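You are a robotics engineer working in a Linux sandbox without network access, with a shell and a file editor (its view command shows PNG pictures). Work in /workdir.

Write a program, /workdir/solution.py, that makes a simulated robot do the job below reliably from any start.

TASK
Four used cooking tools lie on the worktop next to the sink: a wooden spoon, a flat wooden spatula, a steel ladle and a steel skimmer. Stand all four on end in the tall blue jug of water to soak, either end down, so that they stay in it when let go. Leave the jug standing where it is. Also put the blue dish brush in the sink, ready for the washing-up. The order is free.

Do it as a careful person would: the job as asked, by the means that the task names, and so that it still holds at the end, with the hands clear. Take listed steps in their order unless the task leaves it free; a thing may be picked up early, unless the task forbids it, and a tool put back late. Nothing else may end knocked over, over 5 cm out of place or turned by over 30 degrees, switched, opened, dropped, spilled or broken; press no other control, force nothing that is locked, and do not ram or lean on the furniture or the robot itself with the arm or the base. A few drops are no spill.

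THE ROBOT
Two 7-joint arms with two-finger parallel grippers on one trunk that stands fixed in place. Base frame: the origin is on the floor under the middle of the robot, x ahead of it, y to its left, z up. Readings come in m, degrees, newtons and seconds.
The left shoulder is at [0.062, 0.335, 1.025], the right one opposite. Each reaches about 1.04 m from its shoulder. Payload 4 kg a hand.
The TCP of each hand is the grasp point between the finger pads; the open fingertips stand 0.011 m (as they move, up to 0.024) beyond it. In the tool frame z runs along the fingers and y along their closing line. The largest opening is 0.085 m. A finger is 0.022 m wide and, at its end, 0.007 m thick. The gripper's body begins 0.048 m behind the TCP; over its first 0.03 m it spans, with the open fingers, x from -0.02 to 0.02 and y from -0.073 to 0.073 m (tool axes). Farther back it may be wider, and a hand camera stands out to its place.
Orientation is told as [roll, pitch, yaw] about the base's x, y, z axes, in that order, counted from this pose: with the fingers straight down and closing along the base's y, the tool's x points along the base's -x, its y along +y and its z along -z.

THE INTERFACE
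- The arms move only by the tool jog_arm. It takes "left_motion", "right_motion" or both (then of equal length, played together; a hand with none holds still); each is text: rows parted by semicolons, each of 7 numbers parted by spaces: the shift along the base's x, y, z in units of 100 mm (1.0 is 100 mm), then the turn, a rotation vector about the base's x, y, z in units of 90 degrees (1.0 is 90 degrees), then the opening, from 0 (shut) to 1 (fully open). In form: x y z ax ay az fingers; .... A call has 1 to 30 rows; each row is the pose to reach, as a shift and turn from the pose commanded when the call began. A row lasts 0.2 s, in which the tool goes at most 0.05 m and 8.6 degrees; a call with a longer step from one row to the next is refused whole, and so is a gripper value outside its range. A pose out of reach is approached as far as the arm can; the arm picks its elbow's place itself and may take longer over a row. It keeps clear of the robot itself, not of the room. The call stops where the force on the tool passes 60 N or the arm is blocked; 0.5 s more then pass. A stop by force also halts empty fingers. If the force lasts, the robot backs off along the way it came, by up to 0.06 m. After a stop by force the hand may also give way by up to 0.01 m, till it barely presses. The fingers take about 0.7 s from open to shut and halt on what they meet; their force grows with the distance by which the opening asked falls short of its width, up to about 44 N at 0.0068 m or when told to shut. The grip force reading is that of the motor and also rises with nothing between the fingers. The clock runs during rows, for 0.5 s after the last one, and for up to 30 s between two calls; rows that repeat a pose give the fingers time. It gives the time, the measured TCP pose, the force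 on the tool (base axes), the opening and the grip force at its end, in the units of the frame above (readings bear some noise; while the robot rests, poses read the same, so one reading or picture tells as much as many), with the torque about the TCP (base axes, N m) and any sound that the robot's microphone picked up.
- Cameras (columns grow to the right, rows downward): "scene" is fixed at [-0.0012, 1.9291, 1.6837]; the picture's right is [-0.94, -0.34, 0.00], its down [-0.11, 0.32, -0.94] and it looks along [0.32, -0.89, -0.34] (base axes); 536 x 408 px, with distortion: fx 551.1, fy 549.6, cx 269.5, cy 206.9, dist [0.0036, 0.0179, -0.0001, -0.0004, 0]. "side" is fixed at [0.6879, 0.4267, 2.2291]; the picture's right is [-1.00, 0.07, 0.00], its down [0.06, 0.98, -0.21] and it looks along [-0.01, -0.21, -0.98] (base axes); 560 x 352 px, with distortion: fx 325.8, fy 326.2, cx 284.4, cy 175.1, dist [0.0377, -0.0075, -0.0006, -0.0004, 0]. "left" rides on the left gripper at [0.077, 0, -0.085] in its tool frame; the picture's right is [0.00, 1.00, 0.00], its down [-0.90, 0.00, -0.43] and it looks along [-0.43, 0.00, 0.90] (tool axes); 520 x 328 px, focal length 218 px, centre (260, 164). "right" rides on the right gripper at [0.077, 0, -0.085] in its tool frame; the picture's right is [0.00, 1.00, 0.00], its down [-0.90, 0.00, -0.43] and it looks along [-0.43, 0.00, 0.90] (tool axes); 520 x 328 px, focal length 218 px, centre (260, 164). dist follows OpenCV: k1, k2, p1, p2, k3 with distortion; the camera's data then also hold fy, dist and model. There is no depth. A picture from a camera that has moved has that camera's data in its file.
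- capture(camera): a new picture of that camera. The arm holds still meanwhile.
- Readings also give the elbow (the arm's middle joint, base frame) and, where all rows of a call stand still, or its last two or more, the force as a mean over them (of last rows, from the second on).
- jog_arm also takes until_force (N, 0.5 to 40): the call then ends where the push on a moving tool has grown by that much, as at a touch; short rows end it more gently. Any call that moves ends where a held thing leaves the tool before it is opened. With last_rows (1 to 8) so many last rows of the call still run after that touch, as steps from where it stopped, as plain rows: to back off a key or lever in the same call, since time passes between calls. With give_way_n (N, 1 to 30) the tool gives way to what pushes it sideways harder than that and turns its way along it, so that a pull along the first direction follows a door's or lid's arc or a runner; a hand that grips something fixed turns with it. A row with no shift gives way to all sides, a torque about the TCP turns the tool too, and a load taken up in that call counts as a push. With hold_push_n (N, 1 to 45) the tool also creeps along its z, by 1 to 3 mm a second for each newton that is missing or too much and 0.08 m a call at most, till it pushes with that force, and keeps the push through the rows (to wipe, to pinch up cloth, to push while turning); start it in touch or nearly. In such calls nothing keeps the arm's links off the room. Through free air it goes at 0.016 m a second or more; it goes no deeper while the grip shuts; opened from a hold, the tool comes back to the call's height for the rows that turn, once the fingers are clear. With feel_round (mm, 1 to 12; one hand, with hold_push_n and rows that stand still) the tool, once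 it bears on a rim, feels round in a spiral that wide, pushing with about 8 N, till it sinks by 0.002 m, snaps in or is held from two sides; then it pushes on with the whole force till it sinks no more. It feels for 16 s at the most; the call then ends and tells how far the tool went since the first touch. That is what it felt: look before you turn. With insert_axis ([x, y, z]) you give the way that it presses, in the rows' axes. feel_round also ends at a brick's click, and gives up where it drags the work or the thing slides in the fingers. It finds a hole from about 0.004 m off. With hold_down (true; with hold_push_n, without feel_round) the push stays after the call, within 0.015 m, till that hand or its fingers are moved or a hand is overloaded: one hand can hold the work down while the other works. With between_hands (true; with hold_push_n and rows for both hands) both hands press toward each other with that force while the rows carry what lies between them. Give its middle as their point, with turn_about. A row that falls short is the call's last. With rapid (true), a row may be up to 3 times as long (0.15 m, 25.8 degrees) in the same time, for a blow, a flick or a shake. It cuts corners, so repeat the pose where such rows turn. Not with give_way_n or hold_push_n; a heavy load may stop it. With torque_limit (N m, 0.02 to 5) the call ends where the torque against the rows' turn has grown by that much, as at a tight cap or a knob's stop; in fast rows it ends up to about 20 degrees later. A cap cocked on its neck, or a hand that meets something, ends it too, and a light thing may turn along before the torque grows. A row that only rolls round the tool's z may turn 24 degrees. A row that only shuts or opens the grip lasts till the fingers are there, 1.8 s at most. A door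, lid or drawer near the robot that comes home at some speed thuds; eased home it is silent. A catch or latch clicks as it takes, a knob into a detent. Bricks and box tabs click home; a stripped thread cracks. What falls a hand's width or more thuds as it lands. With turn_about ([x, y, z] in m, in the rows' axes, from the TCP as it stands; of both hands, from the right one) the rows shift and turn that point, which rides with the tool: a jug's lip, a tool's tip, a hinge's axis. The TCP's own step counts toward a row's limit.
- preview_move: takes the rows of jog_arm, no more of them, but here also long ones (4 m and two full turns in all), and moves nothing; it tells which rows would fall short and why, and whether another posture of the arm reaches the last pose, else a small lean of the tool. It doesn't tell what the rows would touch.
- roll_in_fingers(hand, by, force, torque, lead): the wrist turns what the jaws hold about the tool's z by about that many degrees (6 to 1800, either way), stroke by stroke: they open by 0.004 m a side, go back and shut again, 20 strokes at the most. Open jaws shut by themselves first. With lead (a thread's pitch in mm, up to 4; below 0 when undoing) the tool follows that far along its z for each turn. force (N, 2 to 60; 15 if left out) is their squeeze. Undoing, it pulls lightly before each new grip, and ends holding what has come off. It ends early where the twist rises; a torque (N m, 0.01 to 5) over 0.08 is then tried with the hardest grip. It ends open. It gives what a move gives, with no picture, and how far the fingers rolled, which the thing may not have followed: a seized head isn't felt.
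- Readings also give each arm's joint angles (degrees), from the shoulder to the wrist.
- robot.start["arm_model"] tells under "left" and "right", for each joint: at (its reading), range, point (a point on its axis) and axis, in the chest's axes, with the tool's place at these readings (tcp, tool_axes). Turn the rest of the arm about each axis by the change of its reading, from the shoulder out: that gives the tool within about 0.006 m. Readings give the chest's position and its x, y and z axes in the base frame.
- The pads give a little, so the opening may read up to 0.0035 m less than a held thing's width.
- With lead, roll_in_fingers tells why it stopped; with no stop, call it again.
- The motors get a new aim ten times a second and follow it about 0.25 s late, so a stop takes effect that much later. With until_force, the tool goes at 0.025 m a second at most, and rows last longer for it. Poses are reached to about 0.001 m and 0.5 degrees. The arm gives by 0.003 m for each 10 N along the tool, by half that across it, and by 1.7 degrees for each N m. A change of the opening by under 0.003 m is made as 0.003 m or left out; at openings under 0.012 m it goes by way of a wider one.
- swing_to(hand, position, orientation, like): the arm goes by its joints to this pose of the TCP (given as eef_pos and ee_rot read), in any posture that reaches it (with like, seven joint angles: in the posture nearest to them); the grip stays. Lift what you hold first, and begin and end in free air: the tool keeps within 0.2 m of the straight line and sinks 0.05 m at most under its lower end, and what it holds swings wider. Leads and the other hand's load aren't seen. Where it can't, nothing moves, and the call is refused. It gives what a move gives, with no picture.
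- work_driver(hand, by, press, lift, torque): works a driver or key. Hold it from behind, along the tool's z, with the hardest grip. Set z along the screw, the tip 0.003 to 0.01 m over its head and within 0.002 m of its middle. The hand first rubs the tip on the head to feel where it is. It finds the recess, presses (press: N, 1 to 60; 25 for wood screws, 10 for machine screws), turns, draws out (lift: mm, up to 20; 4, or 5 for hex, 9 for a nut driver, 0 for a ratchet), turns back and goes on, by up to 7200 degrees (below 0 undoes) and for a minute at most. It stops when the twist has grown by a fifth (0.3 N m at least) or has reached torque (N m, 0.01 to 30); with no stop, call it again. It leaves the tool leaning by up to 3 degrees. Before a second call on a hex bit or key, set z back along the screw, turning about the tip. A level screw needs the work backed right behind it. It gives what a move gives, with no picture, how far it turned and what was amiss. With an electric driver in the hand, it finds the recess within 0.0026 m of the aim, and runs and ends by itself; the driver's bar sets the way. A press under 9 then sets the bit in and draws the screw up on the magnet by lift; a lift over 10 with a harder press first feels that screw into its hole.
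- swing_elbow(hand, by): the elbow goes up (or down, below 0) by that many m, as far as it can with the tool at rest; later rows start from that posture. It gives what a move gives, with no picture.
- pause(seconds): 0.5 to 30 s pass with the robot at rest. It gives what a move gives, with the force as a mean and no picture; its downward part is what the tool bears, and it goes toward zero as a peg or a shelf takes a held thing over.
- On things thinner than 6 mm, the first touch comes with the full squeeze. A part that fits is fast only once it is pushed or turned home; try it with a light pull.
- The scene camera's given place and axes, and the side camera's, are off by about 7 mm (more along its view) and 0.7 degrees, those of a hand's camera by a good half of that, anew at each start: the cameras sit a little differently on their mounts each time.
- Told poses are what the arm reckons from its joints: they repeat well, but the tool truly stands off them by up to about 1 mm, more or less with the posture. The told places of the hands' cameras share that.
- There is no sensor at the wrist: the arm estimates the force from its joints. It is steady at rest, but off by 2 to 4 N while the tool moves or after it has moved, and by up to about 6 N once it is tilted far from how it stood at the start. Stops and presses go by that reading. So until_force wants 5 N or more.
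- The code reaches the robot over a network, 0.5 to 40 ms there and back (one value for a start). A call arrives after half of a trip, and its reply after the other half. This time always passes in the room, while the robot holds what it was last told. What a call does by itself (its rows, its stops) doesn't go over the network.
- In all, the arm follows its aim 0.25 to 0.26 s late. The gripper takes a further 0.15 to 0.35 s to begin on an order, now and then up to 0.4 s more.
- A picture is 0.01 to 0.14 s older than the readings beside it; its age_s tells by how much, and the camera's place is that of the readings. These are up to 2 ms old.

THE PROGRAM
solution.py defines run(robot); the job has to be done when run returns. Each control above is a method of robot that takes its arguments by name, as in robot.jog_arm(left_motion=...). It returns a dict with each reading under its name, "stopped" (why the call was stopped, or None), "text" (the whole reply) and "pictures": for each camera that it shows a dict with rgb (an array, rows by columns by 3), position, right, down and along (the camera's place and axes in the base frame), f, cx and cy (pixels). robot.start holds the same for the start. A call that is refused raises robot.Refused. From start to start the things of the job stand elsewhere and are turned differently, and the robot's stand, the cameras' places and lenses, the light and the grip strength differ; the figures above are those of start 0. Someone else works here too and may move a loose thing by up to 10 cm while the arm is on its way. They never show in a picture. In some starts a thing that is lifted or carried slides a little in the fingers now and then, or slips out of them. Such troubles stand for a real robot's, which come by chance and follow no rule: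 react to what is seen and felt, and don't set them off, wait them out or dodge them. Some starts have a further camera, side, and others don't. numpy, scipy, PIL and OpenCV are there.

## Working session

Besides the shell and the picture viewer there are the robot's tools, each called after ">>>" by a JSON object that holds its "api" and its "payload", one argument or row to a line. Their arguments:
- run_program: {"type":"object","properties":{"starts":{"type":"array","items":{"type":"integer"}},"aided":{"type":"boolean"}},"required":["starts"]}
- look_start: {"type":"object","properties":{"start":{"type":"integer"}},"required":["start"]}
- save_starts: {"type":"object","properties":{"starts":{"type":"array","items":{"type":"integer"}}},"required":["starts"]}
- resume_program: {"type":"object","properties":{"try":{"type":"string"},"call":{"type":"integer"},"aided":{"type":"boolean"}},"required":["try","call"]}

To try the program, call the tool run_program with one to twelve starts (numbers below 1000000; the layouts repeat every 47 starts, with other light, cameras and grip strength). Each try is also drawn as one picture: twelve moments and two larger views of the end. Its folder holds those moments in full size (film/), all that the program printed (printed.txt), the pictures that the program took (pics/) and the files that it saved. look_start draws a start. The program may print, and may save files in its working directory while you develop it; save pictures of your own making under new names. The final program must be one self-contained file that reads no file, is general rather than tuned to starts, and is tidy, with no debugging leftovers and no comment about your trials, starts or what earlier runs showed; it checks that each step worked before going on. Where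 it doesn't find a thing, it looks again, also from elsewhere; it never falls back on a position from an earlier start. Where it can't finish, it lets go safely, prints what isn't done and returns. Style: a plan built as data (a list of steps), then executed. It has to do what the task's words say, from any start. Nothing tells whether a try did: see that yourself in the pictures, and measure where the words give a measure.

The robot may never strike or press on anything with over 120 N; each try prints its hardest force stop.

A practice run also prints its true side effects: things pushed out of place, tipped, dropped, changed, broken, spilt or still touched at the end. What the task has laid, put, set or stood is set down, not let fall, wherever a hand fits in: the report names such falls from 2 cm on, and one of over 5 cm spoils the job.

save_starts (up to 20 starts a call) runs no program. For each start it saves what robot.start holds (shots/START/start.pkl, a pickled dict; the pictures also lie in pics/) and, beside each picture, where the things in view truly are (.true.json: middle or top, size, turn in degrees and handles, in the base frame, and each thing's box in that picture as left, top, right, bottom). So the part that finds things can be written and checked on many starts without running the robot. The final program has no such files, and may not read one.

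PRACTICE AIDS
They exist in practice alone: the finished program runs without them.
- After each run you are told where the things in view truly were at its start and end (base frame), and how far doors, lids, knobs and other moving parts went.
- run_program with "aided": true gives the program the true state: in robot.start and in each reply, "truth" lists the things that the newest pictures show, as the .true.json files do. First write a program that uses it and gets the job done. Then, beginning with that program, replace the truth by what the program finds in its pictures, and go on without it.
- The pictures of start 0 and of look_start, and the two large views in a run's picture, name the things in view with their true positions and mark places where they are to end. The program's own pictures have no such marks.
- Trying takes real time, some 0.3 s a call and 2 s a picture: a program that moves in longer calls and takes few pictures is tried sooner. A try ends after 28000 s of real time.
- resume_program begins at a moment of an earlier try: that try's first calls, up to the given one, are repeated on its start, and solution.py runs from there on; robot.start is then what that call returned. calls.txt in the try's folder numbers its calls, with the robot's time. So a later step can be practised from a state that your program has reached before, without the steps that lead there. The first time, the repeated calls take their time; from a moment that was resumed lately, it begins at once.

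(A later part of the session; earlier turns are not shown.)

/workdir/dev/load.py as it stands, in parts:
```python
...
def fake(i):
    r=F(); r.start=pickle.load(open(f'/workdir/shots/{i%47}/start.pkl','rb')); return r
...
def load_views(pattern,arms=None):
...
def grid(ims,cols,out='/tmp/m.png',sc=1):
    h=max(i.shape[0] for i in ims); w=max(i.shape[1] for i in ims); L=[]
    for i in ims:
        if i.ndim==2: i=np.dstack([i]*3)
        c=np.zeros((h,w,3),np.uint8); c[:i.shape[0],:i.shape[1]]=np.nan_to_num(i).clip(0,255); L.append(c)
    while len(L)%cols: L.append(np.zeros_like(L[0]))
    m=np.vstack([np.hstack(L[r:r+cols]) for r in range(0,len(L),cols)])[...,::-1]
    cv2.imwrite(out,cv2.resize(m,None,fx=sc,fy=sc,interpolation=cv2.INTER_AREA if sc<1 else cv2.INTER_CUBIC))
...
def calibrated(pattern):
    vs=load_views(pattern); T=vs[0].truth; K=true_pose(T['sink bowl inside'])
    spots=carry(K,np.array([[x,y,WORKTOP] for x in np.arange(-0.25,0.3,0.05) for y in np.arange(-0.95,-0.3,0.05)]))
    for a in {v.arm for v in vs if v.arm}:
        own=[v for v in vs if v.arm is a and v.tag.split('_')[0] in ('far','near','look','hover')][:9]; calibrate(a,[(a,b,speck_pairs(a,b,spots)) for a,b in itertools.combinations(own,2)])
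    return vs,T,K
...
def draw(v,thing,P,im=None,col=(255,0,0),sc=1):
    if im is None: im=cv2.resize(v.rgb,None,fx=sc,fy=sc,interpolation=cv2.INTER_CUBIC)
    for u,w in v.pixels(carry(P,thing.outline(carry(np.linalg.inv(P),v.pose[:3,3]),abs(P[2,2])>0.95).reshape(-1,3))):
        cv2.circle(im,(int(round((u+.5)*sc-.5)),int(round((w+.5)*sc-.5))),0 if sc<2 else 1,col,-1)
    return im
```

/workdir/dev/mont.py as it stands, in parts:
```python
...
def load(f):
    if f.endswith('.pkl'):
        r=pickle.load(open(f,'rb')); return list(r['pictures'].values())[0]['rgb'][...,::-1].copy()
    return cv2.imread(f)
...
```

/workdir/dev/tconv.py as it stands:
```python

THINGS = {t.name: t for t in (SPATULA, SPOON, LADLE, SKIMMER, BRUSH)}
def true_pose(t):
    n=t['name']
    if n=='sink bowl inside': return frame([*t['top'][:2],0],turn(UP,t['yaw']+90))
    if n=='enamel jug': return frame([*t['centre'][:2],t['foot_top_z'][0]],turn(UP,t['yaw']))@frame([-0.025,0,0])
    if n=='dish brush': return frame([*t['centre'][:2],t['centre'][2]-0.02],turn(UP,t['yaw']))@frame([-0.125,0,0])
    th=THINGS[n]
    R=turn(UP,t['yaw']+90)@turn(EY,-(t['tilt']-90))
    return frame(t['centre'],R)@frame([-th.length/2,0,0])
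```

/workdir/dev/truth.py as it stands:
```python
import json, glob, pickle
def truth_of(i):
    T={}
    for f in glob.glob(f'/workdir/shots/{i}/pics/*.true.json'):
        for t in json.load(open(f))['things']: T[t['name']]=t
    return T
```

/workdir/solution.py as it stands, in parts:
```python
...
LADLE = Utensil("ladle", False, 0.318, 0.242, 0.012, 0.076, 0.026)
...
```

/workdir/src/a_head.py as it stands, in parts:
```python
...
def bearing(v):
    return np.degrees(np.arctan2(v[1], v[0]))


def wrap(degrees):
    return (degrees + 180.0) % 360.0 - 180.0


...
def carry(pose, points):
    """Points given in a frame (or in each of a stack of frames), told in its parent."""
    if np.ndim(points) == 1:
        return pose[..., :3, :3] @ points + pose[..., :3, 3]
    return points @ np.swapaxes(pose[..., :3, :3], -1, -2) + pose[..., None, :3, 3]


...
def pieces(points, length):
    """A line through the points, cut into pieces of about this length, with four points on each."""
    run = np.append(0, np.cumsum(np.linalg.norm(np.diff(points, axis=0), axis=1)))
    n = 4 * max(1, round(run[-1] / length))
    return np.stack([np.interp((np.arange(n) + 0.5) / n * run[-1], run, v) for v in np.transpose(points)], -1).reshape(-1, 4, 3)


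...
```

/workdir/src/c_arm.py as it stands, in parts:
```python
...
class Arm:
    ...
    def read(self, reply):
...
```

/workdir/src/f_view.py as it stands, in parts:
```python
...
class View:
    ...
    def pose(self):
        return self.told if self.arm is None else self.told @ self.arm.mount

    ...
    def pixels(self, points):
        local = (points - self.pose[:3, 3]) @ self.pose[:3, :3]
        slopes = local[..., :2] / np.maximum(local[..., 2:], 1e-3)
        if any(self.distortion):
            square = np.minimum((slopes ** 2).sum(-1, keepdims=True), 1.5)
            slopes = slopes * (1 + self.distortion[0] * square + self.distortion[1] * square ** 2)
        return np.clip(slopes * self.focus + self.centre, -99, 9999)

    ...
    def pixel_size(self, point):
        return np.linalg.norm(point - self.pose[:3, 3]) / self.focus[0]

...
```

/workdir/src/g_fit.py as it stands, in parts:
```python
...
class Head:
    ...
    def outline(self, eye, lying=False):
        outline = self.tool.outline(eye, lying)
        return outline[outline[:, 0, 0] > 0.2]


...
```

```bash
cd /workdir; cat > /tmp/t.py <<'E'
exec(open('/workdir/dev/load.py').read())
ims=[]
for s in (9,11,1):
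    vs=load_views(f'/workdir/runs/010_start{s}/cap_*.pkl'); T=vs[0].truth; K=true_pose(T['sink bowl inside']); J=true_pose(T['enamel jug'])
    print(s,K[:3,3],bearing(K[:3,0]),carry(np.linalg.inv(K),J[:3,3]),wrap(bearing(J[:3,0])-bearing(K[:3,0])))
    for v in vs[:5]:
        im=draw(v,KITCHEN,K); draw(v,JUG,J,im,(0,255,0))
        for u,w in v.pixels(carry(J,pieces(JUG.HANDLE,0.03).reshape(-1,3))): cv2.circle(im,(int(u),int(w)),1,(255,255,0),-1)
        ims.append(im)
    ims.append(vs[5].rgb[40:368,:520])
grid(ims,3,sc=1)
E
python3 /tmp/t.py
```

```text
9 [ 0.889 -0.267  0.   ] -45.00000000000001 [ 0.184 -0.72   0.9  ] 124.0
11 [ 0.924 -0.16   0.   ] -45.00000000000001 [ 0.272 -0.628  0.9  ] 174.0
1 [0.767 0.44  0.   ] 0.0 [ 0.2   -0.757  0.9  ] 57.0
```

View /tmp/m.png

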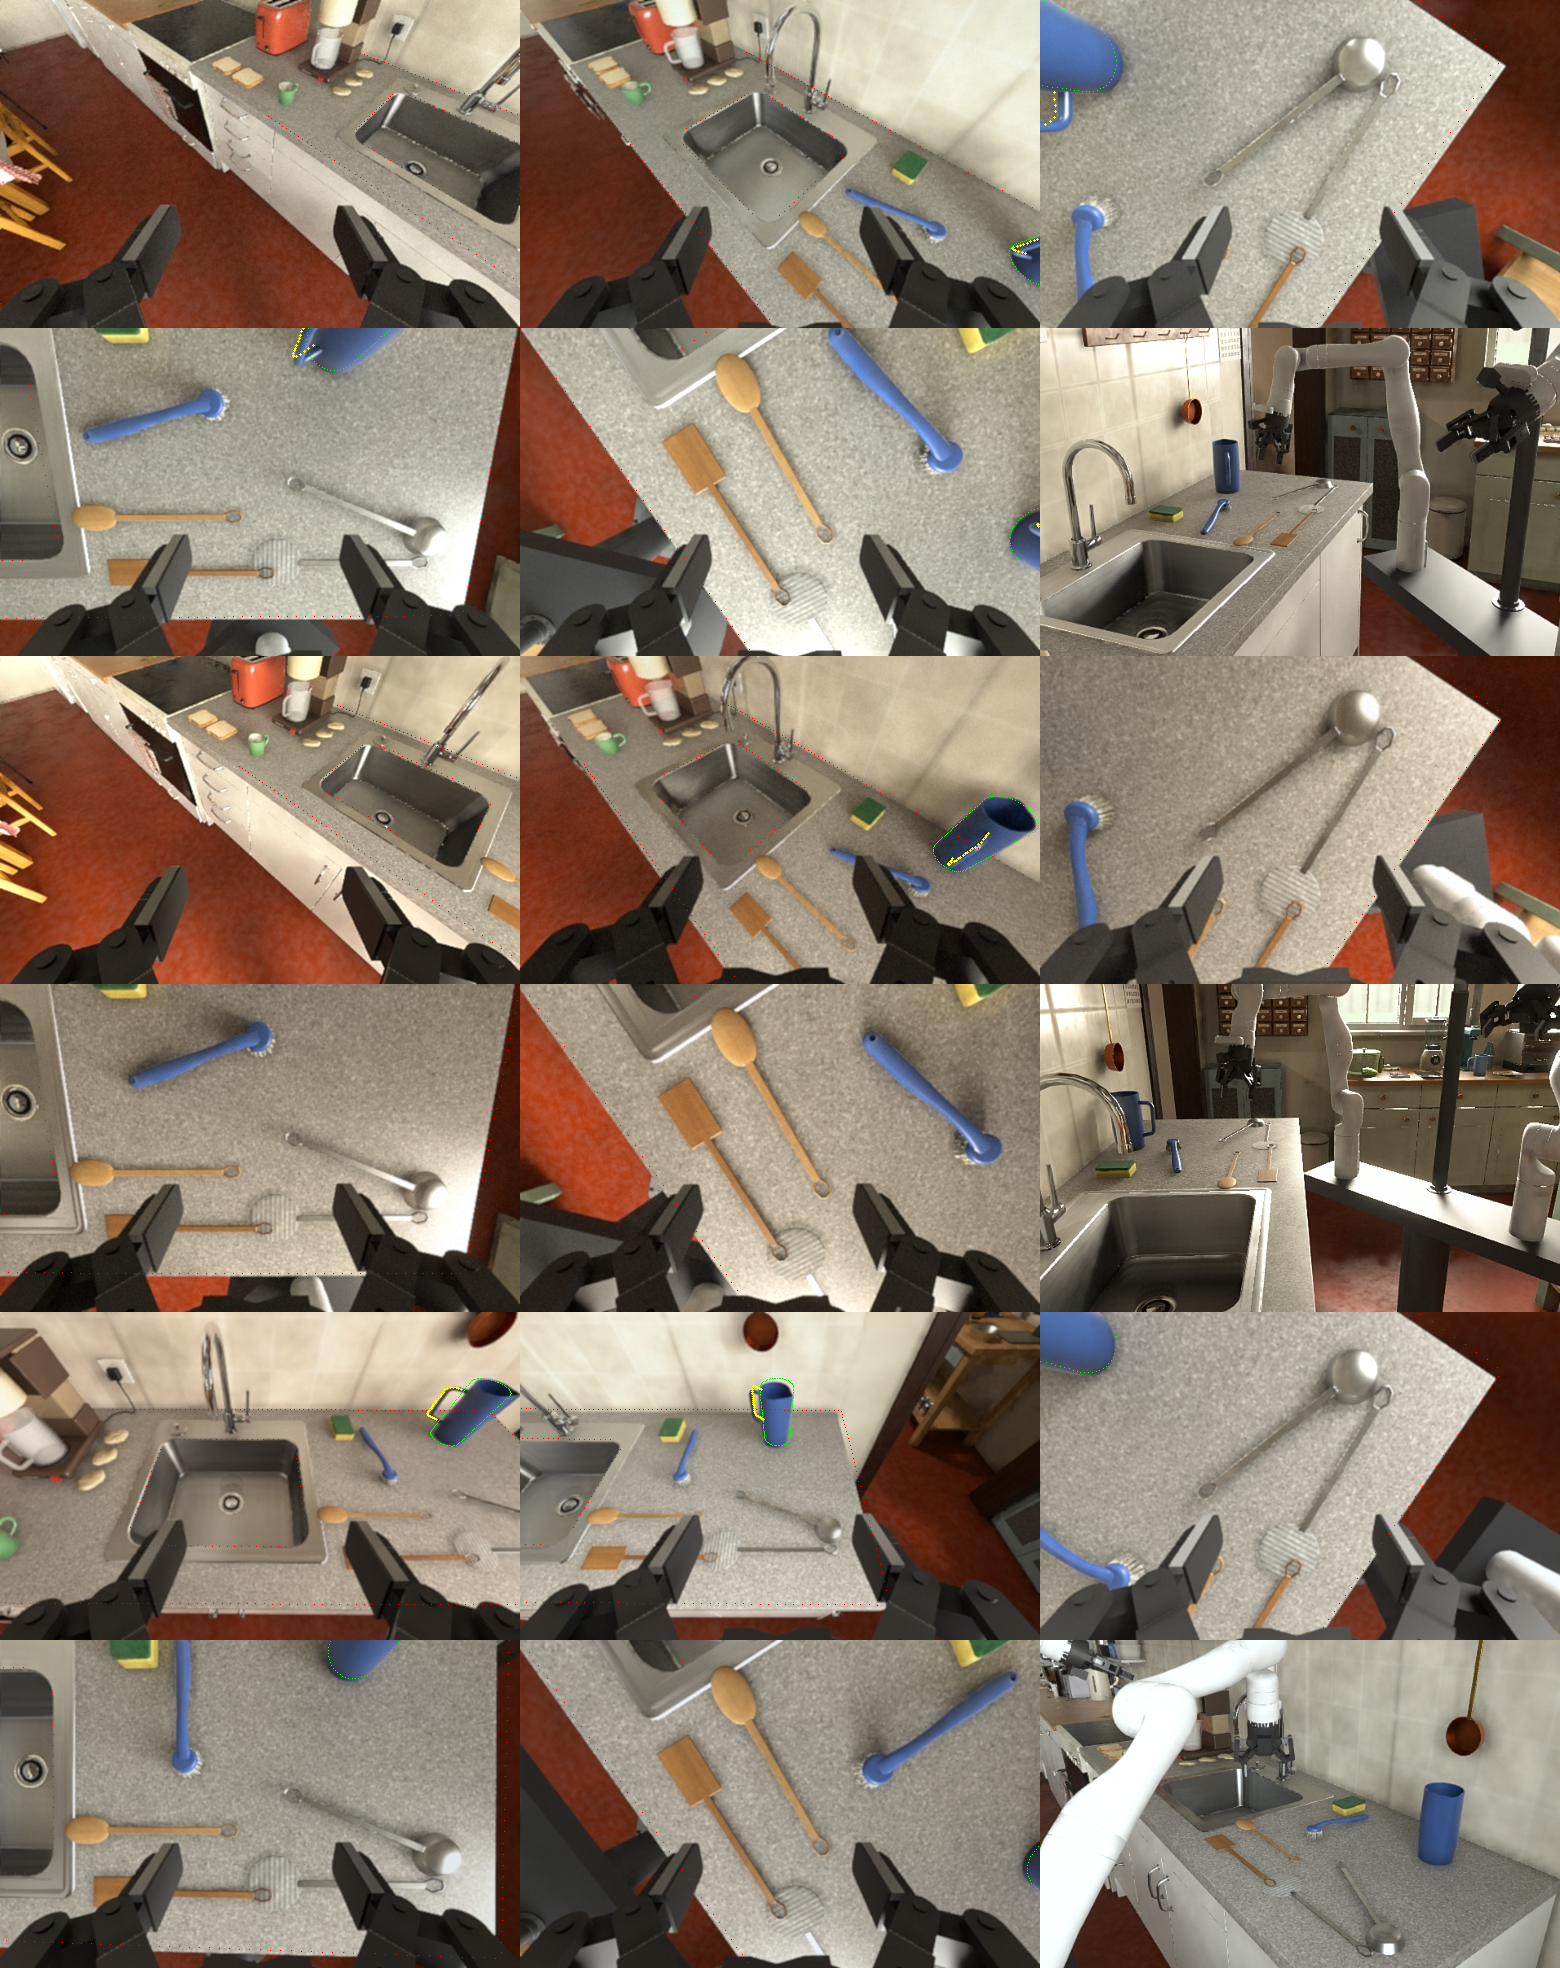

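```bash
cd /workdir; cut -c1-190 runs/009_start9/printed.txt; grep -n "left the tool" runs/009_start9/calls.txt | cut -c1-200 | head; head -c 1500 runs/009_start9/calls.txt
```

```text
wooden spatula right (0.21500000000000002, 1, 0, 0, 0) 
   touch True [ 0.0006 -0.0002 -0.0019] [-0.8  1.3  2. ]
   shut [ 0.0002 -0.0001 -0.001 ] [-1.4  3.   3.6]
   hold shut_spatula off(mm, hand) [1. 0. 0.] tilt 89 w 0.012 51.5 t 26.1
   glide stopped in row 7 (right hand): the held thing left the tool; the comma [-0.0003  0.0001  0.0077] 0.1 [-13.8  15.6  -2.4  99.7   0.6  64.6  56.4] [-1.6  0.4  1.2]
   hold lift_spatula off(mm, hand) [ -2. -27.  62.] tilt 89 w 0.0 41.5 t 27.8
TROUBLE lost
{'name': 'wooden spatula', 'centre': [0.39, -0.432, 0.904], 'size': [0.056, 0.004, 0.32], 'yaw': -46.0, 'tilt': 89, 'foot_top_z': [0.9, 0.907]}
wooden spatula right (0.21500000000000002, 1, 0, 0, 0) 
   touch True [ 0.0001 -0.0008 -0.0018] [-0.4  0.4  3. ]
   shut [ 0.0001 -0.0008 -0.0011] [-1.3  0.4  4.9]
   hold shut_spatula off(mm, hand) [-1.  0.  0.] tilt 89 w 0.012 51.5 t 40.8
   hold lift_spatula off(mm, hand) [-0.  0.  0.] tilt 89 w 0.012 52.0 t 42.7
   hold jugview_spatula off(mm, hand) [-0. -0.  1.] tilt 154 w 0.012 51.9 t 50.3
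   plan lean az -20 lean 17 risk 0.0
   hold entry_spatula off(mm, hand) [-1. -1.  0.] tilt 180 w 0.012 51.9 t 55.3
   hold mid_spatula off(mm, hand) [-1. -0.  0.] tilt 179 w 0.012 51.6 t 61.4
   floor True [-0.0005  0.0001 -0.0029] [-6.9 -0.8  1.7]
   glide stopped in row 9 (right hand): the held thing left the tool; the comma [ 0.0032 -0.0107 -0.0013] 3.0 [-36.7  29.1  24.4 104.7  17.8 -32.2 -30. ] [-8.5  1.1  0.2]
   hold lean_spatula off(mm, hand) [-7.  6. 14.] tilt 156 w 0.0 42.2 t 73.4
   drop 0.0 jug [0.515, -0.882, 0.995] 79.0 0
     in jug wooden spatula az -21 rho 0.023 lean 24 yaw -108 [0.904, 1.199]
ladle right (0.22499999999999998, 1, 0, 0, 0) 
   shut [-0.0008 -0.      0.    ] [-1.2  0.3  3.1]
   hold shut_ladle off(mm, hand) [-0. -0. -0.] tilt 90 w 0.012 51.2 t 97.3
   hold lift_ladle off(mm, hand) [-1. -0.  0.] tilt 90 w 0.012 51.8 t 99.2
   hold jugview_ladle off(mm, hand) [-2. -0. -2.] tilt 152 w 0.012 52.3 t 105.5
   plan lean az 40 lean 17 risk 0.73
   hold entry_ladle off(mm, hand) [-12.  -0.   2.] tilt 177 w 0.012 51.7 t 112.5
   hold mid_ladle off(mm, hand) [-12.  -0.   2.] tilt 177 w 0.012 51.2 t 117.6
   floor True [-0.0001 -0.      0.0079] [-7.7 -0.2  0.1]
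   hold lean_ladle off(mm, hand) [-13.  -0.   2.] tilt 161 w 0.012 52.0 t 128.7
   drop 0.006 jug [0.515, -0.882, 0.995] 79.0 0
     in jug wooden spatula az -8 rho 0.024 lean 23 yaw -107 [0.904, 1.201]
     in jug ladle az 53 rho 0.023 lean 23 yaw -76 [0.895, 1.208]
skimmer right (0.22499999999999998, 1, 0, 0, 0) 
   touch True [ 0.001  -0.0006 -0.0017] [-2.7  0.2  3.4]
   shut [ 0.0002 -0.0004 -0.0012] [-0.5 -0.4  6.1]
   hold shut_skimmer off(mm, hand) [ 1.  0. -0.] tilt 90 w 0.012 51.8 t 157.7
   hold lift_skimmer off(mm, hand) [ 1. -0.  1.] tilt 90 w 0.012 51.2 t 159.6
   hold jugview_skimmer off(mm, hand) [1. 0. 0.] tilt 155 w 0.012 51.7 t 166.8
   plan lean az -60 lean 17 risk 1.05
TROUBLE swing: stopped (right hand): the held thing left the tool; the commanded pose is now the measured one
   MOVED skimmer [0.239, -0.82, 1.099] [0.297, -0.896, 0.902] -170.0 90 at trouble
{'name': 'skimmer', 'centre': [0.297, -0.896, 0.902], 'size': [0.096, 0.004, 0.338], 'yaw': -170.0, 'tilt': 90, 'foot_top_z': [0.9, 0.904]}
skimmer right (0.22499999999999998, 1, 0, 0, 0) 
   touch True [ 0.0004  0.     -0.002 ] [-0.4  2.2  4.6]
   shut [ 0.0002  0.0001 -0.0009] [-1.9  2.4  4.5]
   hold shut_skimmer off(mm, hand) [ 0. -1. -0.] tilt 90 w 0.012 51.9 t 190.9
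   hold lift_skimmer off(mm, hand) [0. 0. 0.] tilt 90 w 0.012 51.8 t 192.8
TROUBLE swing: stopped (right hand): the held thing left the tool; the commanded pose is now the measured one
   MOVED skimmer [0.294, -0.887, 0.97] [0.289, -0.995, 0.902] -154.0 90 at trouble
{'name': 'skimmer', 'centre': [0.289, -0.995, 0.902], 'size': [0.096, 0.004, 0.338], 'yaw': -154.0, 'tilt': 90, 'foot_top_z': [0.9, 0.904]}
skimmer right (0.15, 1, 0, 0, 0) relay
   touch True [ 0.      0.0007 -0.002 ] [-1.2  2.5  3.7]
   shut [ 0.      0.0005 -0.0009] [-1.3  0.4  4. ]
   hold shut_skimmer off(mm, hand) [ 0. -1.  0.] tilt 90 w 0.012 52.0 t 217.1
   hold lift_skimmer off(mm, hand) [ 0. -1. -1.] tilt 90 w 0.012 52.1 t 219.1
   hold overspot off(mm, hand) [-0.  0.  0.] tilt 90 w 0.012 52.1 t 221.4
   MOVED skimmer [0.267, -0.861, 0.973] [0.267, -0.862, 0.902] -154.0 90 at laid
skimmer right (0.22499999999999998, 1, 0, 0, 0) 
   touch True [-0.0002  0.0002 -0.0019] [-1.8 -0.1  5. ]
   shut [-0.0004  0.0004 -0.001 ] [-2.   0.   5.1]
   hold shut_skimmer off(mm, hand) [-1. -1.  0.] tilt 90 w 0.012 52.1 t 243.9
   hold lift_skimmer off(mm, hand) [-1.  0. -0.] tilt 90 w 0.012 51.8 t 245.8
   refused [-64.   48.   12.9  43.2  -9.5  89.6   9. ] [ -8.3386  -7.8569  60.979  123.1172  23.1896  -4.2011 -14.7732]
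TROUBLE swing: stopped in row 3 (right hand): the held thing left the tool; the commanded pose is now the measured one
   MOVED skimmer [0.267, -0.862, 0.971] [0.266, -0.873, 0.902] -155.0 90 at trouble
{'name': 'skimmer', 'centre': [0.266, -0.873, 0.902], 'size': [0.096, 0.004, 0.338], 'yaw': -155.0, 'tilt': 90, 'foot_top_z': [0.9, 0.904]}
skimmer right (0.22499999999999998, 1, 0, 0, 0) 
   touch True [-0.0001  0.0005 -0.0018] [-2.1  0.4  4. ]
   shut [-0.0002  0.0006 -0.0009] [-1.5  1.   5.4]
   hold shut_skimmer off(mm, hand) [0. 0. 0.] tilt 90 w 0.012 51.6 t 260.9
   hold lift_skimmer off(mm, hand) [-0.  0.  0.] tilt 90 w 0.012 51.7 t 262.8
   refused [-64.8  49.7  13.3  39.4 -10.   91.5   8.4] [ -8.3386  -7.8569  60.979  123.1172  23.1896  -4.2011 -14.7732]
TROUBLE swing: stopped in row 16 (right hand): the held thing left the tool; the commanded pose is now the measured one
   MOVED skimmer [0.266, -0.873, 0.971] [0.189, -1.117, 0.552] 55.0 67 at trouble
{'name': 'skimmer', 'centre': [0.189, -1.117, 0.552], 'size': [0.096, 0.004, 0.338], 'yaw': 55.0, 'tilt': 67, 'foot_top_z': [0.445, 0.66]}
   MOVED skimmer [0.189, -1.117, 0.552] [0.04, -1.142, 0.002] 19.0 90 at look_spoon
wooden spoon right (0.21300000000000002, 1, 0, 0, 0) 
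   touch True [ 0.0001 -0.0001 -0.0021] [-0.8  0.3  4.2]
   shut [ 0.0002  0.0003 -0.001 ] [-1.1  0.5  6. ]
   hold shut_spoon off(mm, hand) [-0.  0.  0.] tilt 91 w 0.012 51.3 t 283.4
   hold lift_spoon off(mm, hand) [ 0. -0.  0.] tilt 91 w 0.012 51.8 t 285.3
   refused [-13.7  31.2  -1.1  73.9   0.6  74.8  57.5] [ -8.3386  -7.8569  60.979  123.1172  23.1896  -4.2011 -14.7732]
TROUBLE swing: stopped in row 18 (right hand): the held thing left the tool; the commanded pose is now the measured one
   MOVED wooden spoon [0.527, -0.488, 0.972] [0.375, -0.806, 0.914] 86.0 90 at trouble
{'name': 'wooden spoon', 'centre': [0.375, -0.806, 0.914], 'size': [0.05, 0.01, 0.31], 'yaw': 86.0, 'tilt': 90, 'foot_top_z': [0.901, 0.927]}
   MOVED wooden spoon [0.375, -0.806, 0.914] [0.374, -0.81, 0.904] 83.0 91 at look_spoon
wooden spoon right (0.21300000000000002, 1, 0, 0, 0) 
   touch True [ 0.0004  0.0004 -0.0018] [-2.2  2.3  4.4]
   shut [-0.     -0.0002 -0.001 ] [-2.   2.9  6.8]
   hold shut_spoon off(mm, hand) [ 0.  0. -0.] tilt 91 w 0.012 51.8 t 309.4
   hold lift_spoon off(mm, hand) [0. 0. 8.] tilt 83 w 0.012 51.3 t 311.3
   hold jugview_spoon off(mm, hand) [ 0. -0. 14.] tilt 13 w 0.012 52.2 t 319.9
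   plan lean az -60 lean 17 risk 0.99
   hold entry_spoon off(mm, hand) [-3. -0. 10.] tilt 8 w 0.012 51.7 t 326.8
   hold mid_spoon off(mm, hand) [-4.  0.  6.] tilt 3 w 0.012 51.7 t 332.2
   floor True [-0.0004 -0.0003  0.0004] [-6.3 -0.2  2.6]
   hold lean_spoon off(mm, hand) [-3.  0.  3.] tilt 16 w 0.012 51.9 t 343.9
   drop 0.006 jug [0.515, -0.882, 0.995] 79.0 0
     in jug wooden spatula az -16 rho 0.029 lean 20 yaw -117 [0.901, 1.21]
     in jug ladle az 85 rho 0.025 lean 22 yaw -53 [0.896, 1.209]
     in jug wooden spoon az -49 rho 0.022 lean 159 yaw -121 [0.901, 1.2]
1 1.2 s jog_arm
2 5.5 s swing_to
3 10.0 s swing_to
4 14.2 s swing_to
5 14.2 s capture
6 16.5 s jog_arm
7 19.6 s swing_to
8 19.6 s capture
9 21.2 s jog_arm
10 21.9 s jog_arm
11 24.4 s jog_arm
12 26.1 s jog_arm
13 26.1 s capture
14 27.8 s jog_arm
15 27.8 s capture
16 27.8 s capture
17 30.0 s jog_arm
18 31.2 s swing_to
19 31.2 s capture
20 33.1 s jog_arm
21 34.4 s swing_to
22 34.4 s capture
23 36.0 s jog_arm
24 36.6 s jog_arm
25 39.3 s jog_arm
26 40.8 s jog_arm
27 40.8 s capture
28 42.7 s jog_arm
29 42.7 s capture
30 50.3 s swing_to
31 50.3 s capture
32 51.6 s swing_to
33 53.3 s swing_to
34 55.3 s swing_to
35 55.3 s capture
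36 61.4 s jog_arm
37 61.4 s capture
38 67.1 s jog_arm
39 71.3 s jog_arm
40 73.4 s jog_arm
41 73.4 s capture
42 75.3 s jog_arm
43 78.2 s jog_arm
44 78.2 s capture
45 80.4 s jog_arm
46 82.5 s swing_to
47 82.5 s capture
48 83.7 s jog_arm
49 88.9 s swing_to
50 88.9 s capture
51 90.9 s jog_arm
52 92.3 s swing_to
53 92.3 s capture
54 93.8 s jog_arm
55 94.5 s jog_arm
56 95.4 s jog_arm
57 97.3 s jog_arm
58 97.3 s capture
59 99.2 s jog_arm
60 99.2 s capture
61 105.5 s swing_to
62 105.5 s capture
63 107.0 s swing_to
64 111.2 s swing_to
65 112.5 s swing_to
66 112.5 s capture
67 117.6 s jog_arm
68 117.6 s capture
69 123.5 s jog_arm
70 126.0 s jog_arm
71 128.7 s jog_arm
72 128.7 s capture
73 130.4 s jog_arm
74 133.2 s jog_arm
75 133.2 s capture
76 134.9 s jog_arm
77 137.0 s swing_to
78 137.0 s capture
79 138.2 s jog_arm
80 143.1 s swing_to
81 147.9 s swing_to
82 147.9 s c
```

```bash
cd /workdir; cut -c1-190 runs/009_start2/printed.txt; cat > /tmp/t.py <<'E'
exec(open('/workdir/dev/load.py').read())
for i in range(30):
    r=fake(i); T=truth_of(i); K=true_pose(T['sink bowl inside']); J=true_pose(T['enamel jug'])
    print(i,K[:2,3],round(bearing(K[:3,0])),'jug',J[:2,3],carry(np.linalg.inv(K),J[:3,3])[:2],'L',np.round(r.start['left_eef_pos'],2),'R',np.round(r.start['right_eef_pos'],2),list(r.start['pictures']))
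E
python3 /tmp/t.py
```

```text
wooden spatula right (0.21500000000000002, 1, 0, 0, 0) 
   touch True [ 0.0004  0.     -0.002 ] [ 1.1  0.9 -0.7]
   shut [ 0.0007  0.     -0.0009] [1.7 1.1 0.4]
   hold shut_spatula off(mm, hand) [-0.  0. -0.] tilt 89 w 0.0119 48.9 t 16.5
   hold lift_spatula off(mm, hand) [ 0. -0.  0.] tilt 89 w 0.0119 48.7 t 18.4
   refused [ 27.2  27.9   4.5  69.4 -19.6  60.2  57.8] [  9.1329  19.8703  25.4151  96.9499 -95.4093  10.4235  91.012 ]
   posture off [-17.3  18.9 -10.1  96.7 -71.5  -1.   75. ] [  9.1329  19.8703  25.4151  96.9499 -95.4093  10.4235  91.012 ]
   hold jugview_spatula off(mm, hand) [-1.  0. -0.] tilt 154 w 0.0119 48.9 t 27.2
   plan lean az -20 lean 17 risk 0.0
   hold entry_spatula off(mm, hand) [-0.  0.  0.] tilt 180 w 0.0119 49.1 t 31.5
   hold mid_spatula off(mm, hand) [-0.  0.  0.] tilt 180 w 0.0119 49.1 t 37.0
   floor False [ 0.0001 -0.0001 -0.0036] [-0.4  0.6  5.1]
   hold lean_spatula off(mm, hand) [-0. -0.  0.] tilt 163 w 0.0119 48.2 t 50.0
   glide None [ 0.0002 -0.001   0.0067] 0.3 [-10.9  37.3 -23.   82.7 -23.4 -14.6  29.5] [ 0.5  0.  -1.7]
   drop 0.006 jug [0.945, -0.245, 0.995] 153.0 0
     in jug wooden spatula az -16 rho 0.024 lean 24 yaw -109 [0.905, 1.199]
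ladle right (0.22499999999999998, 1, 0, 0, 0) 
   shut [ 0.     -0.0005 -0.0001] [ 0.9  2.5 -1.3]
   hold shut_ladle off(mm, hand) [ 0.  0. -0.] tilt 90 w 0.0119 49.1 t 75.5
   hold lift_ladle off(mm, hand) [ 0. -0.  0.] tilt 90 w 0.0119 48.9 t 77.4
   hold jugview_ladle off(mm, hand) [-0.  0.  0.] tilt 155 w 0.0119 49.0 t 84.8
   plan lean az 40 lean 17 risk 0.79
   hold entry_ladle off(mm, hand) [-1. -1. -0.] tilt 180 w 0.0119 48.6 t 92.3
   hold mid_ladle off(mm, hand) [-1.  0.  0.] tilt 180 w 0.0119 49.3 t 98.4
   floor True [-0.0007  0.0002 -0.0032] [-0.1  2.6  0. ]
   hold lean_ladle off(mm, hand) [-1. -0.  0.] tilt 163 w 0.0119 48.3 t 111.5
   drop 0.007 jug [0.945, -0.245, 0.995] 153.0 0
     in jug wooden spatula az -4 rho 0.026 lean 22 yaw -107 [0.903, 1.204]
     in jug ladle az 41 rho 0.024 lean 23 yaw -67 [0.896, 1.206]
skimmer right (0.22499999999999998, 1, 0, 0, 0) 
   touch True [ 0.0004 -0.0002 -0.0018] [-0.3  1.3 -0.9]
   shut [ 0.0006 -0.0004 -0.0012] [0.4 0.8 1.6]
   hold shut_skimmer off(mm, hand) [-0.  0.  0.] tilt 90 w 0.0119 48.5 t 141.9
   hold lift_skimmer off(mm, hand) [-0.  0.  0.] tilt 90 w 0.0119 48.7 t 143.8
   refused [  0.   17.6  -4.6  88.1 -19.3  47.7  79.6] [-28.5     19.9015 -25.6845  96.9499 -84.5684  -6.4695  90.9175]
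   hold jugview_skimmer off(mm, hand) [-1.  0. -0.] tilt 155 w 0.0119 49.0 t 151.3
   plan lean az -60 lean 17 risk 0.75
   hold entry_skimmer off(mm, hand) [-1.  1.  1.] tilt 180 w 0.0119 48.9 t 155.5
   hold mid_skimmer off(mm, hand) [-1. -0.  0.] tilt 179 w 0.0119 48.4 t 161.0
   floor True [-0.0009  0.0001  0.0008] [ 1.1 -0.4 -1.9]
   hold lean_skimmer off(mm, hand) [-0. -0. -1.] tilt 163 w 0.0119 49.0 t 173.6
   drop 0.011 jug [0.945, -0.245, 0.995] 153.0 0
     in jug wooden spatula az -14 rho 0.028 lean 20 yaw -103 [0.899, 1.212]
     in jug ladle az 32 rho 0.026 lean 23 yaw -56 [0.898, 1.204]
     in jug skimmer az -64 rho 0.025 lean 22 yaw -108 [0.894, 1.23]
wooden spoon right (0.21300000000000002, 1, 10, -4, 0) 
   touch True [ 0.0003  0.0002 -0.0017] [-0.8  1.8 -0.7]
   shut [ 0.0004  0.0003 -0.0013] [-1.   0.9 -1.4]
   hold shut_spoon off(mm, hand) [-0. -0.  0.] tilt 91 w 0.0119 49.0 t 203.1
   hold lift_spoon off(mm, hand) [-0. -0.  0.] tilt 91 w 0.0119 49.1 t 205.1
   hold jugview_spoon off(mm, hand) [-0. -0.  0.] tilt 146 w 0.0119 48.7 t 212.0
   plan lean az 80 lean 12 risk 1.56
   hold entry_spoon off(mm, hand) [-1.  0. -0.] tilt 180 w 0.0119 49.2 t 220.5
   hold mid_spoon off(mm, hand) [-1.  1.  0.] tilt 180 w 0.0119 48.6 t 225.8
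   floor True [0.0001 0.0007 0.0013] [-2.2  1.9  0.7]
   hold lean_spoon off(mm, hand) [-0. -0. -3.] tilt 166 w 0.0119 49.0 t 238.2
   drop 0.013 jug [0.945, -0.245, 0.995] 153.0 0
     in jug wooden spatula az -14 rho 0.029 lean 20 yaw -102 [0.899, 1.212]
     in jug ladle az 37 rho 0.026 lean 23 yaw -51 [0.897, 1.206]
     in jug skimmer az -62 rho 0.026 lean 22 yaw -107 [0.894, 1.23]
     in jug wooden spoon az 106 rho 0.024 lean 22 yaw -45 [0.901, 1.2]
0 [0.767 0.64 ] 0 jug [ 1.012 -0.098] [ 0.245 -0.738] L [0.32 0.2  1.28] R [ 0.37 -0.34  1.13] ['scene', 'right', 'left', 'side']
1 [0.767 0.44 ] 0 jug [ 0.967 -0.317] [ 0.2   -0.757] L [0.37 0.33 1.13] R [ 0.32 -0.2   1.28] ['scene', 'right', 'left', 'side']
2 [0.767 0.44 ] 0 jug [ 0.967 -0.256] [ 0.2   -0.696] L [0.37 0.34 1.13] R [ 0.33 -0.18  1.28] ['scene', 'right', 'left', 'side']
3 [0.767 0.39 ] 0 jug [ 0.929 -0.362] [ 0.162 -0.752] L [0.37 0.34 1.13] R [ 0.3  -0.23  1.28] ['scene', 'right', 'left', 'side']
4 [0.817 0.44 ] 0 jug [ 0.982 -0.072] [ 0.165 -0.512] L [0.34 0.16 1.28] R [ 0.37 -0.34  1.13] ['scene', 'right', 'left', 'side']
5 [0.231 0.853] 45 jug [0.815 0.64 ] [ 0.262 -0.563] L [0.32 0.44 1.28] R [ 0.37 -0.34  1.13] ['scene', 'right', 'left', 'side']
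6 [0.767 0.44 ] 0 jug [ 0.879 -0.37 ] [ 0.112 -0.81 ] L [0.37 0.34 1.13] R [ 0.32 -0.2   1.28] ['scene', 'right', 'left', 'side']
7 [0.267 0.889] 45 jug [0.843 0.541] [ 0.162 -0.653] L [0.32 0.44 1.28] R [ 0.37 -0.34  1.13] ['scene', 'right', 'left', 'side']
8 [0.767 0.49 ] 0 jug [ 0.925 -0.342] [ 0.158 -0.832] L [0.5  0.33 1.13] R [ 0.33 -0.18  1.28] ['scene', 'right', 'left', 'side']
9 [ 0.889 -0.267] -45 jug [ 0.51  -0.907] [ 0.184 -0.72 ] L [0.37 0.33 1.13] R [ 0.29 -0.36  1.28] ['scene', 'right', 'left', 'side']
10 [0.767 0.44 ] 0 jug [ 0.955 -0.192] [ 0.188 -0.632] L [0.37 0.34 1.13] R [ 0.34 -0.17  1.28] ['scene', 'right', 'left', 'side']
11 [ 0.924 -0.16 ] -45 jug [ 0.673 -0.796] [ 0.272 -0.628] L [0.37 0.34 1.13] R [ 0.32 -0.44  1.28] ['scene', 'right', 'left', 'side']
12 [0.767 0.49 ] 0 jug [ 0.937 -0.167] [ 0.17  -0.657] L [0.37 0.33 1.13] R [ 0.37 -0.34  1.13] ['scene', 'right', 'left', 'side']
13 [0.767 0.44 ] 0 jug [ 0.851 -0.422] [ 0.084 -0.862] L [0.37 0.34 1.13] R [ 0.34 -0.16  1.28] ['scene', 'right', 'left', 'side']
14 [0.817 0.49 ] 0 jug [ 0.97  -0.131] [ 0.153 -0.621] L [0.33 0.18 1.28] R [ 0.37 -0.34  1.13] ['scene', 'right', 'left', 'side']
15 [0.767 0.44 ] 0 jug [ 0.936 -0.385] [ 0.169 -0.825] L [0.37 0.34 1.13] R [ 0.33 -0.18  1.28] ['scene', 'right', 'left', 'side']
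16 [0.817 0.39 ] 0 jug [ 0.947 -0.298] [ 0.13  -0.688] L [0.37 0.34 1.13] R [ 0.31 -0.22  1.28] ['scene', 'right', 'left', 'side']
17 [0.767 0.39 ] 0 jug [ 0.893 -0.124] [ 0.126 -0.514] L [0.37 0.33 1.13] R [ 0.34 -0.16  1.28] ['scene', 'right', 'left', 'side']
18 [0.767 0.44 ] 0 jug [ 0.926 -0.363] [ 0.159 -0.803] L [0.37 0.33 1.13] R [ 0.34 -0.16  1.28] ['scene', 'right', 'left', 'side']
19 [0.817 0.49 ] 0 jug [ 0.931 -0.185] [ 0.114 -0.675] L [0.37 0.34 1.13] R [ 0.33 -0.17  1.28] ['scene', 'right', 'left', 'side']
20 [0.767 0.49 ] 0 jug [ 0.917 -0.175] [ 0.15  -0.665] L [0.37 0.34 1.13] R [ 0.34 -0.17  1.28] ['scene', 'right', 'left', 'side']
21 [0.817 0.44 ] 0 jug [ 0.961 -0.074] [ 0.144 -0.514] L [0.37 0.33 1.13] R [ 0.37 -0.34  1.13] ['scene', 'right', 'left', 'side']
22 [0.767 0.44 ] 0 jug [ 0.928 -0.415] [ 0.161 -0.855] L [0.37 0.34 1.13] R [ 0.34 -0.17  1.28] ['scene', 'right', 'left', 'side']
23 [0.817 0.49 ] 0 jug [ 0.966 -0.272] [ 0.149 -0.762] L [0.37 0.34 1.13] R [ 0.37 -0.34  1.13] ['scene', 'right', 'left', 'side']
24 [0.767 0.39 ] 0 jug [ 0.855 -0.377] [ 0.088 -0.767] L [0.37 0.34 1.13] R [ 0.32 -0.19  1.28] ['scene', 'right', 'left', 'side']
25 [0.767 0.39 ] 0 jug [ 0.87  -0.372] [ 0.103 -0.762] L [0.37 0.34 1.13] R [ 0.3  -0.22  1.28] ['scene', 'right', 'left', 'side']
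26 [0.767 0.49 ] 0 jug [ 0.955 -0.322] [ 0.188 -0.811] L [0.37 0.34 1.13] R [ 0.34 -0.17  1.28] ['scene', 'right', 'left', 'side']
27 [0.817 0.49 ] 0 jug [ 0.936 -0.134] [ 0.119 -0.624] L [0.37 0.34 1.13] R [ 0.37 -0.34  1.13] ['scene', 'right', 'left', 'side']
28 [0.767 0.49 ] 0 jug [ 0.946 -0.324] [ 0.179 -0.814] L [0.37 0.34 1.13] R [ 0.34 -0.16  1.28] ['scene', 'right', 'left', 'side']
29 [0.767 0.44 ] 0 jug [ 0.891 -0.349] [ 0.124 -0.789] L [0.37 0.34 1.13] R [ 0.37 -0.34  1.13] ['scene', 'right', 'left', 'side']
```

```bash
cd /workdir; cat > /tmp/t.py <<'E'
exec(open('/workdir/dev/load.py').read())
print(truth_of(1)['ladle'])
ims=[]
def crop(v,P,r=0.06):
    c=carry(P,np.array([0.28,0,0])); u,w=v.pixels(c); h=r/v.pixel_size(c); sc=150/h
    M=np.array([[sc,0,150-sc*u],[0,sc,150-sc*w]]); im=cv2.warpAffine(v.rgb,M,(300,300),flags=cv2.INTER_CUBIC)
    for a,b in v.pixels(carry(P,LADLE.outline(carry(np.linalg.inv(P),v.pose[:3,3]),False).reshape(-1,3))): cv2.circle(im,(int(sc*(a-u)+150),int(sc*(b-w)+150)),1,(255,0,0),-1)
    return im
for run in ('009_start2','009_start9','005_start1'):
    vs,T,K=calibrated(f'/workdir/runs/{run}/cap_*.pkl') if run!='005_start1' else (load_views(f'/workdir/runs/{run}/cap_*.pkl'),0,0)
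    L=[v for v in vs if v.tag.endswith('ladle')]; P0=true_pose(L[0].truth['ladle']); sh=[v for v in L if v.tag.startswith('shut')][0]; H=np.linalg.inv(sh.tcp)@P0
    for v in L:
        k=v.tag.split('_')[0]
        if k in('look','hover','shut'): ims.append(crop(v,P0))
        elif k in('jugview','entry'): ims.append(crop(v,v.tcp@H))
for s in (1,3,13,22,24):
    vs=load_views(f'/workdir/runs/010_start{s}/cap_*.pkl'); ims.append(crop(vs[-1],true_pose(vs[0].truth['ladle'])))
grid(ims,5)
E
python3 /tmp/t.py
```

```text
{'name': 'ladle', 'centre': [0.675, -0.349, 0.913], 'size': [0.076, 0.026, 0.318], 'yaw': 158.0, 'tilt': 90, 'foot_top_z': [0.9, 0.926]}
```

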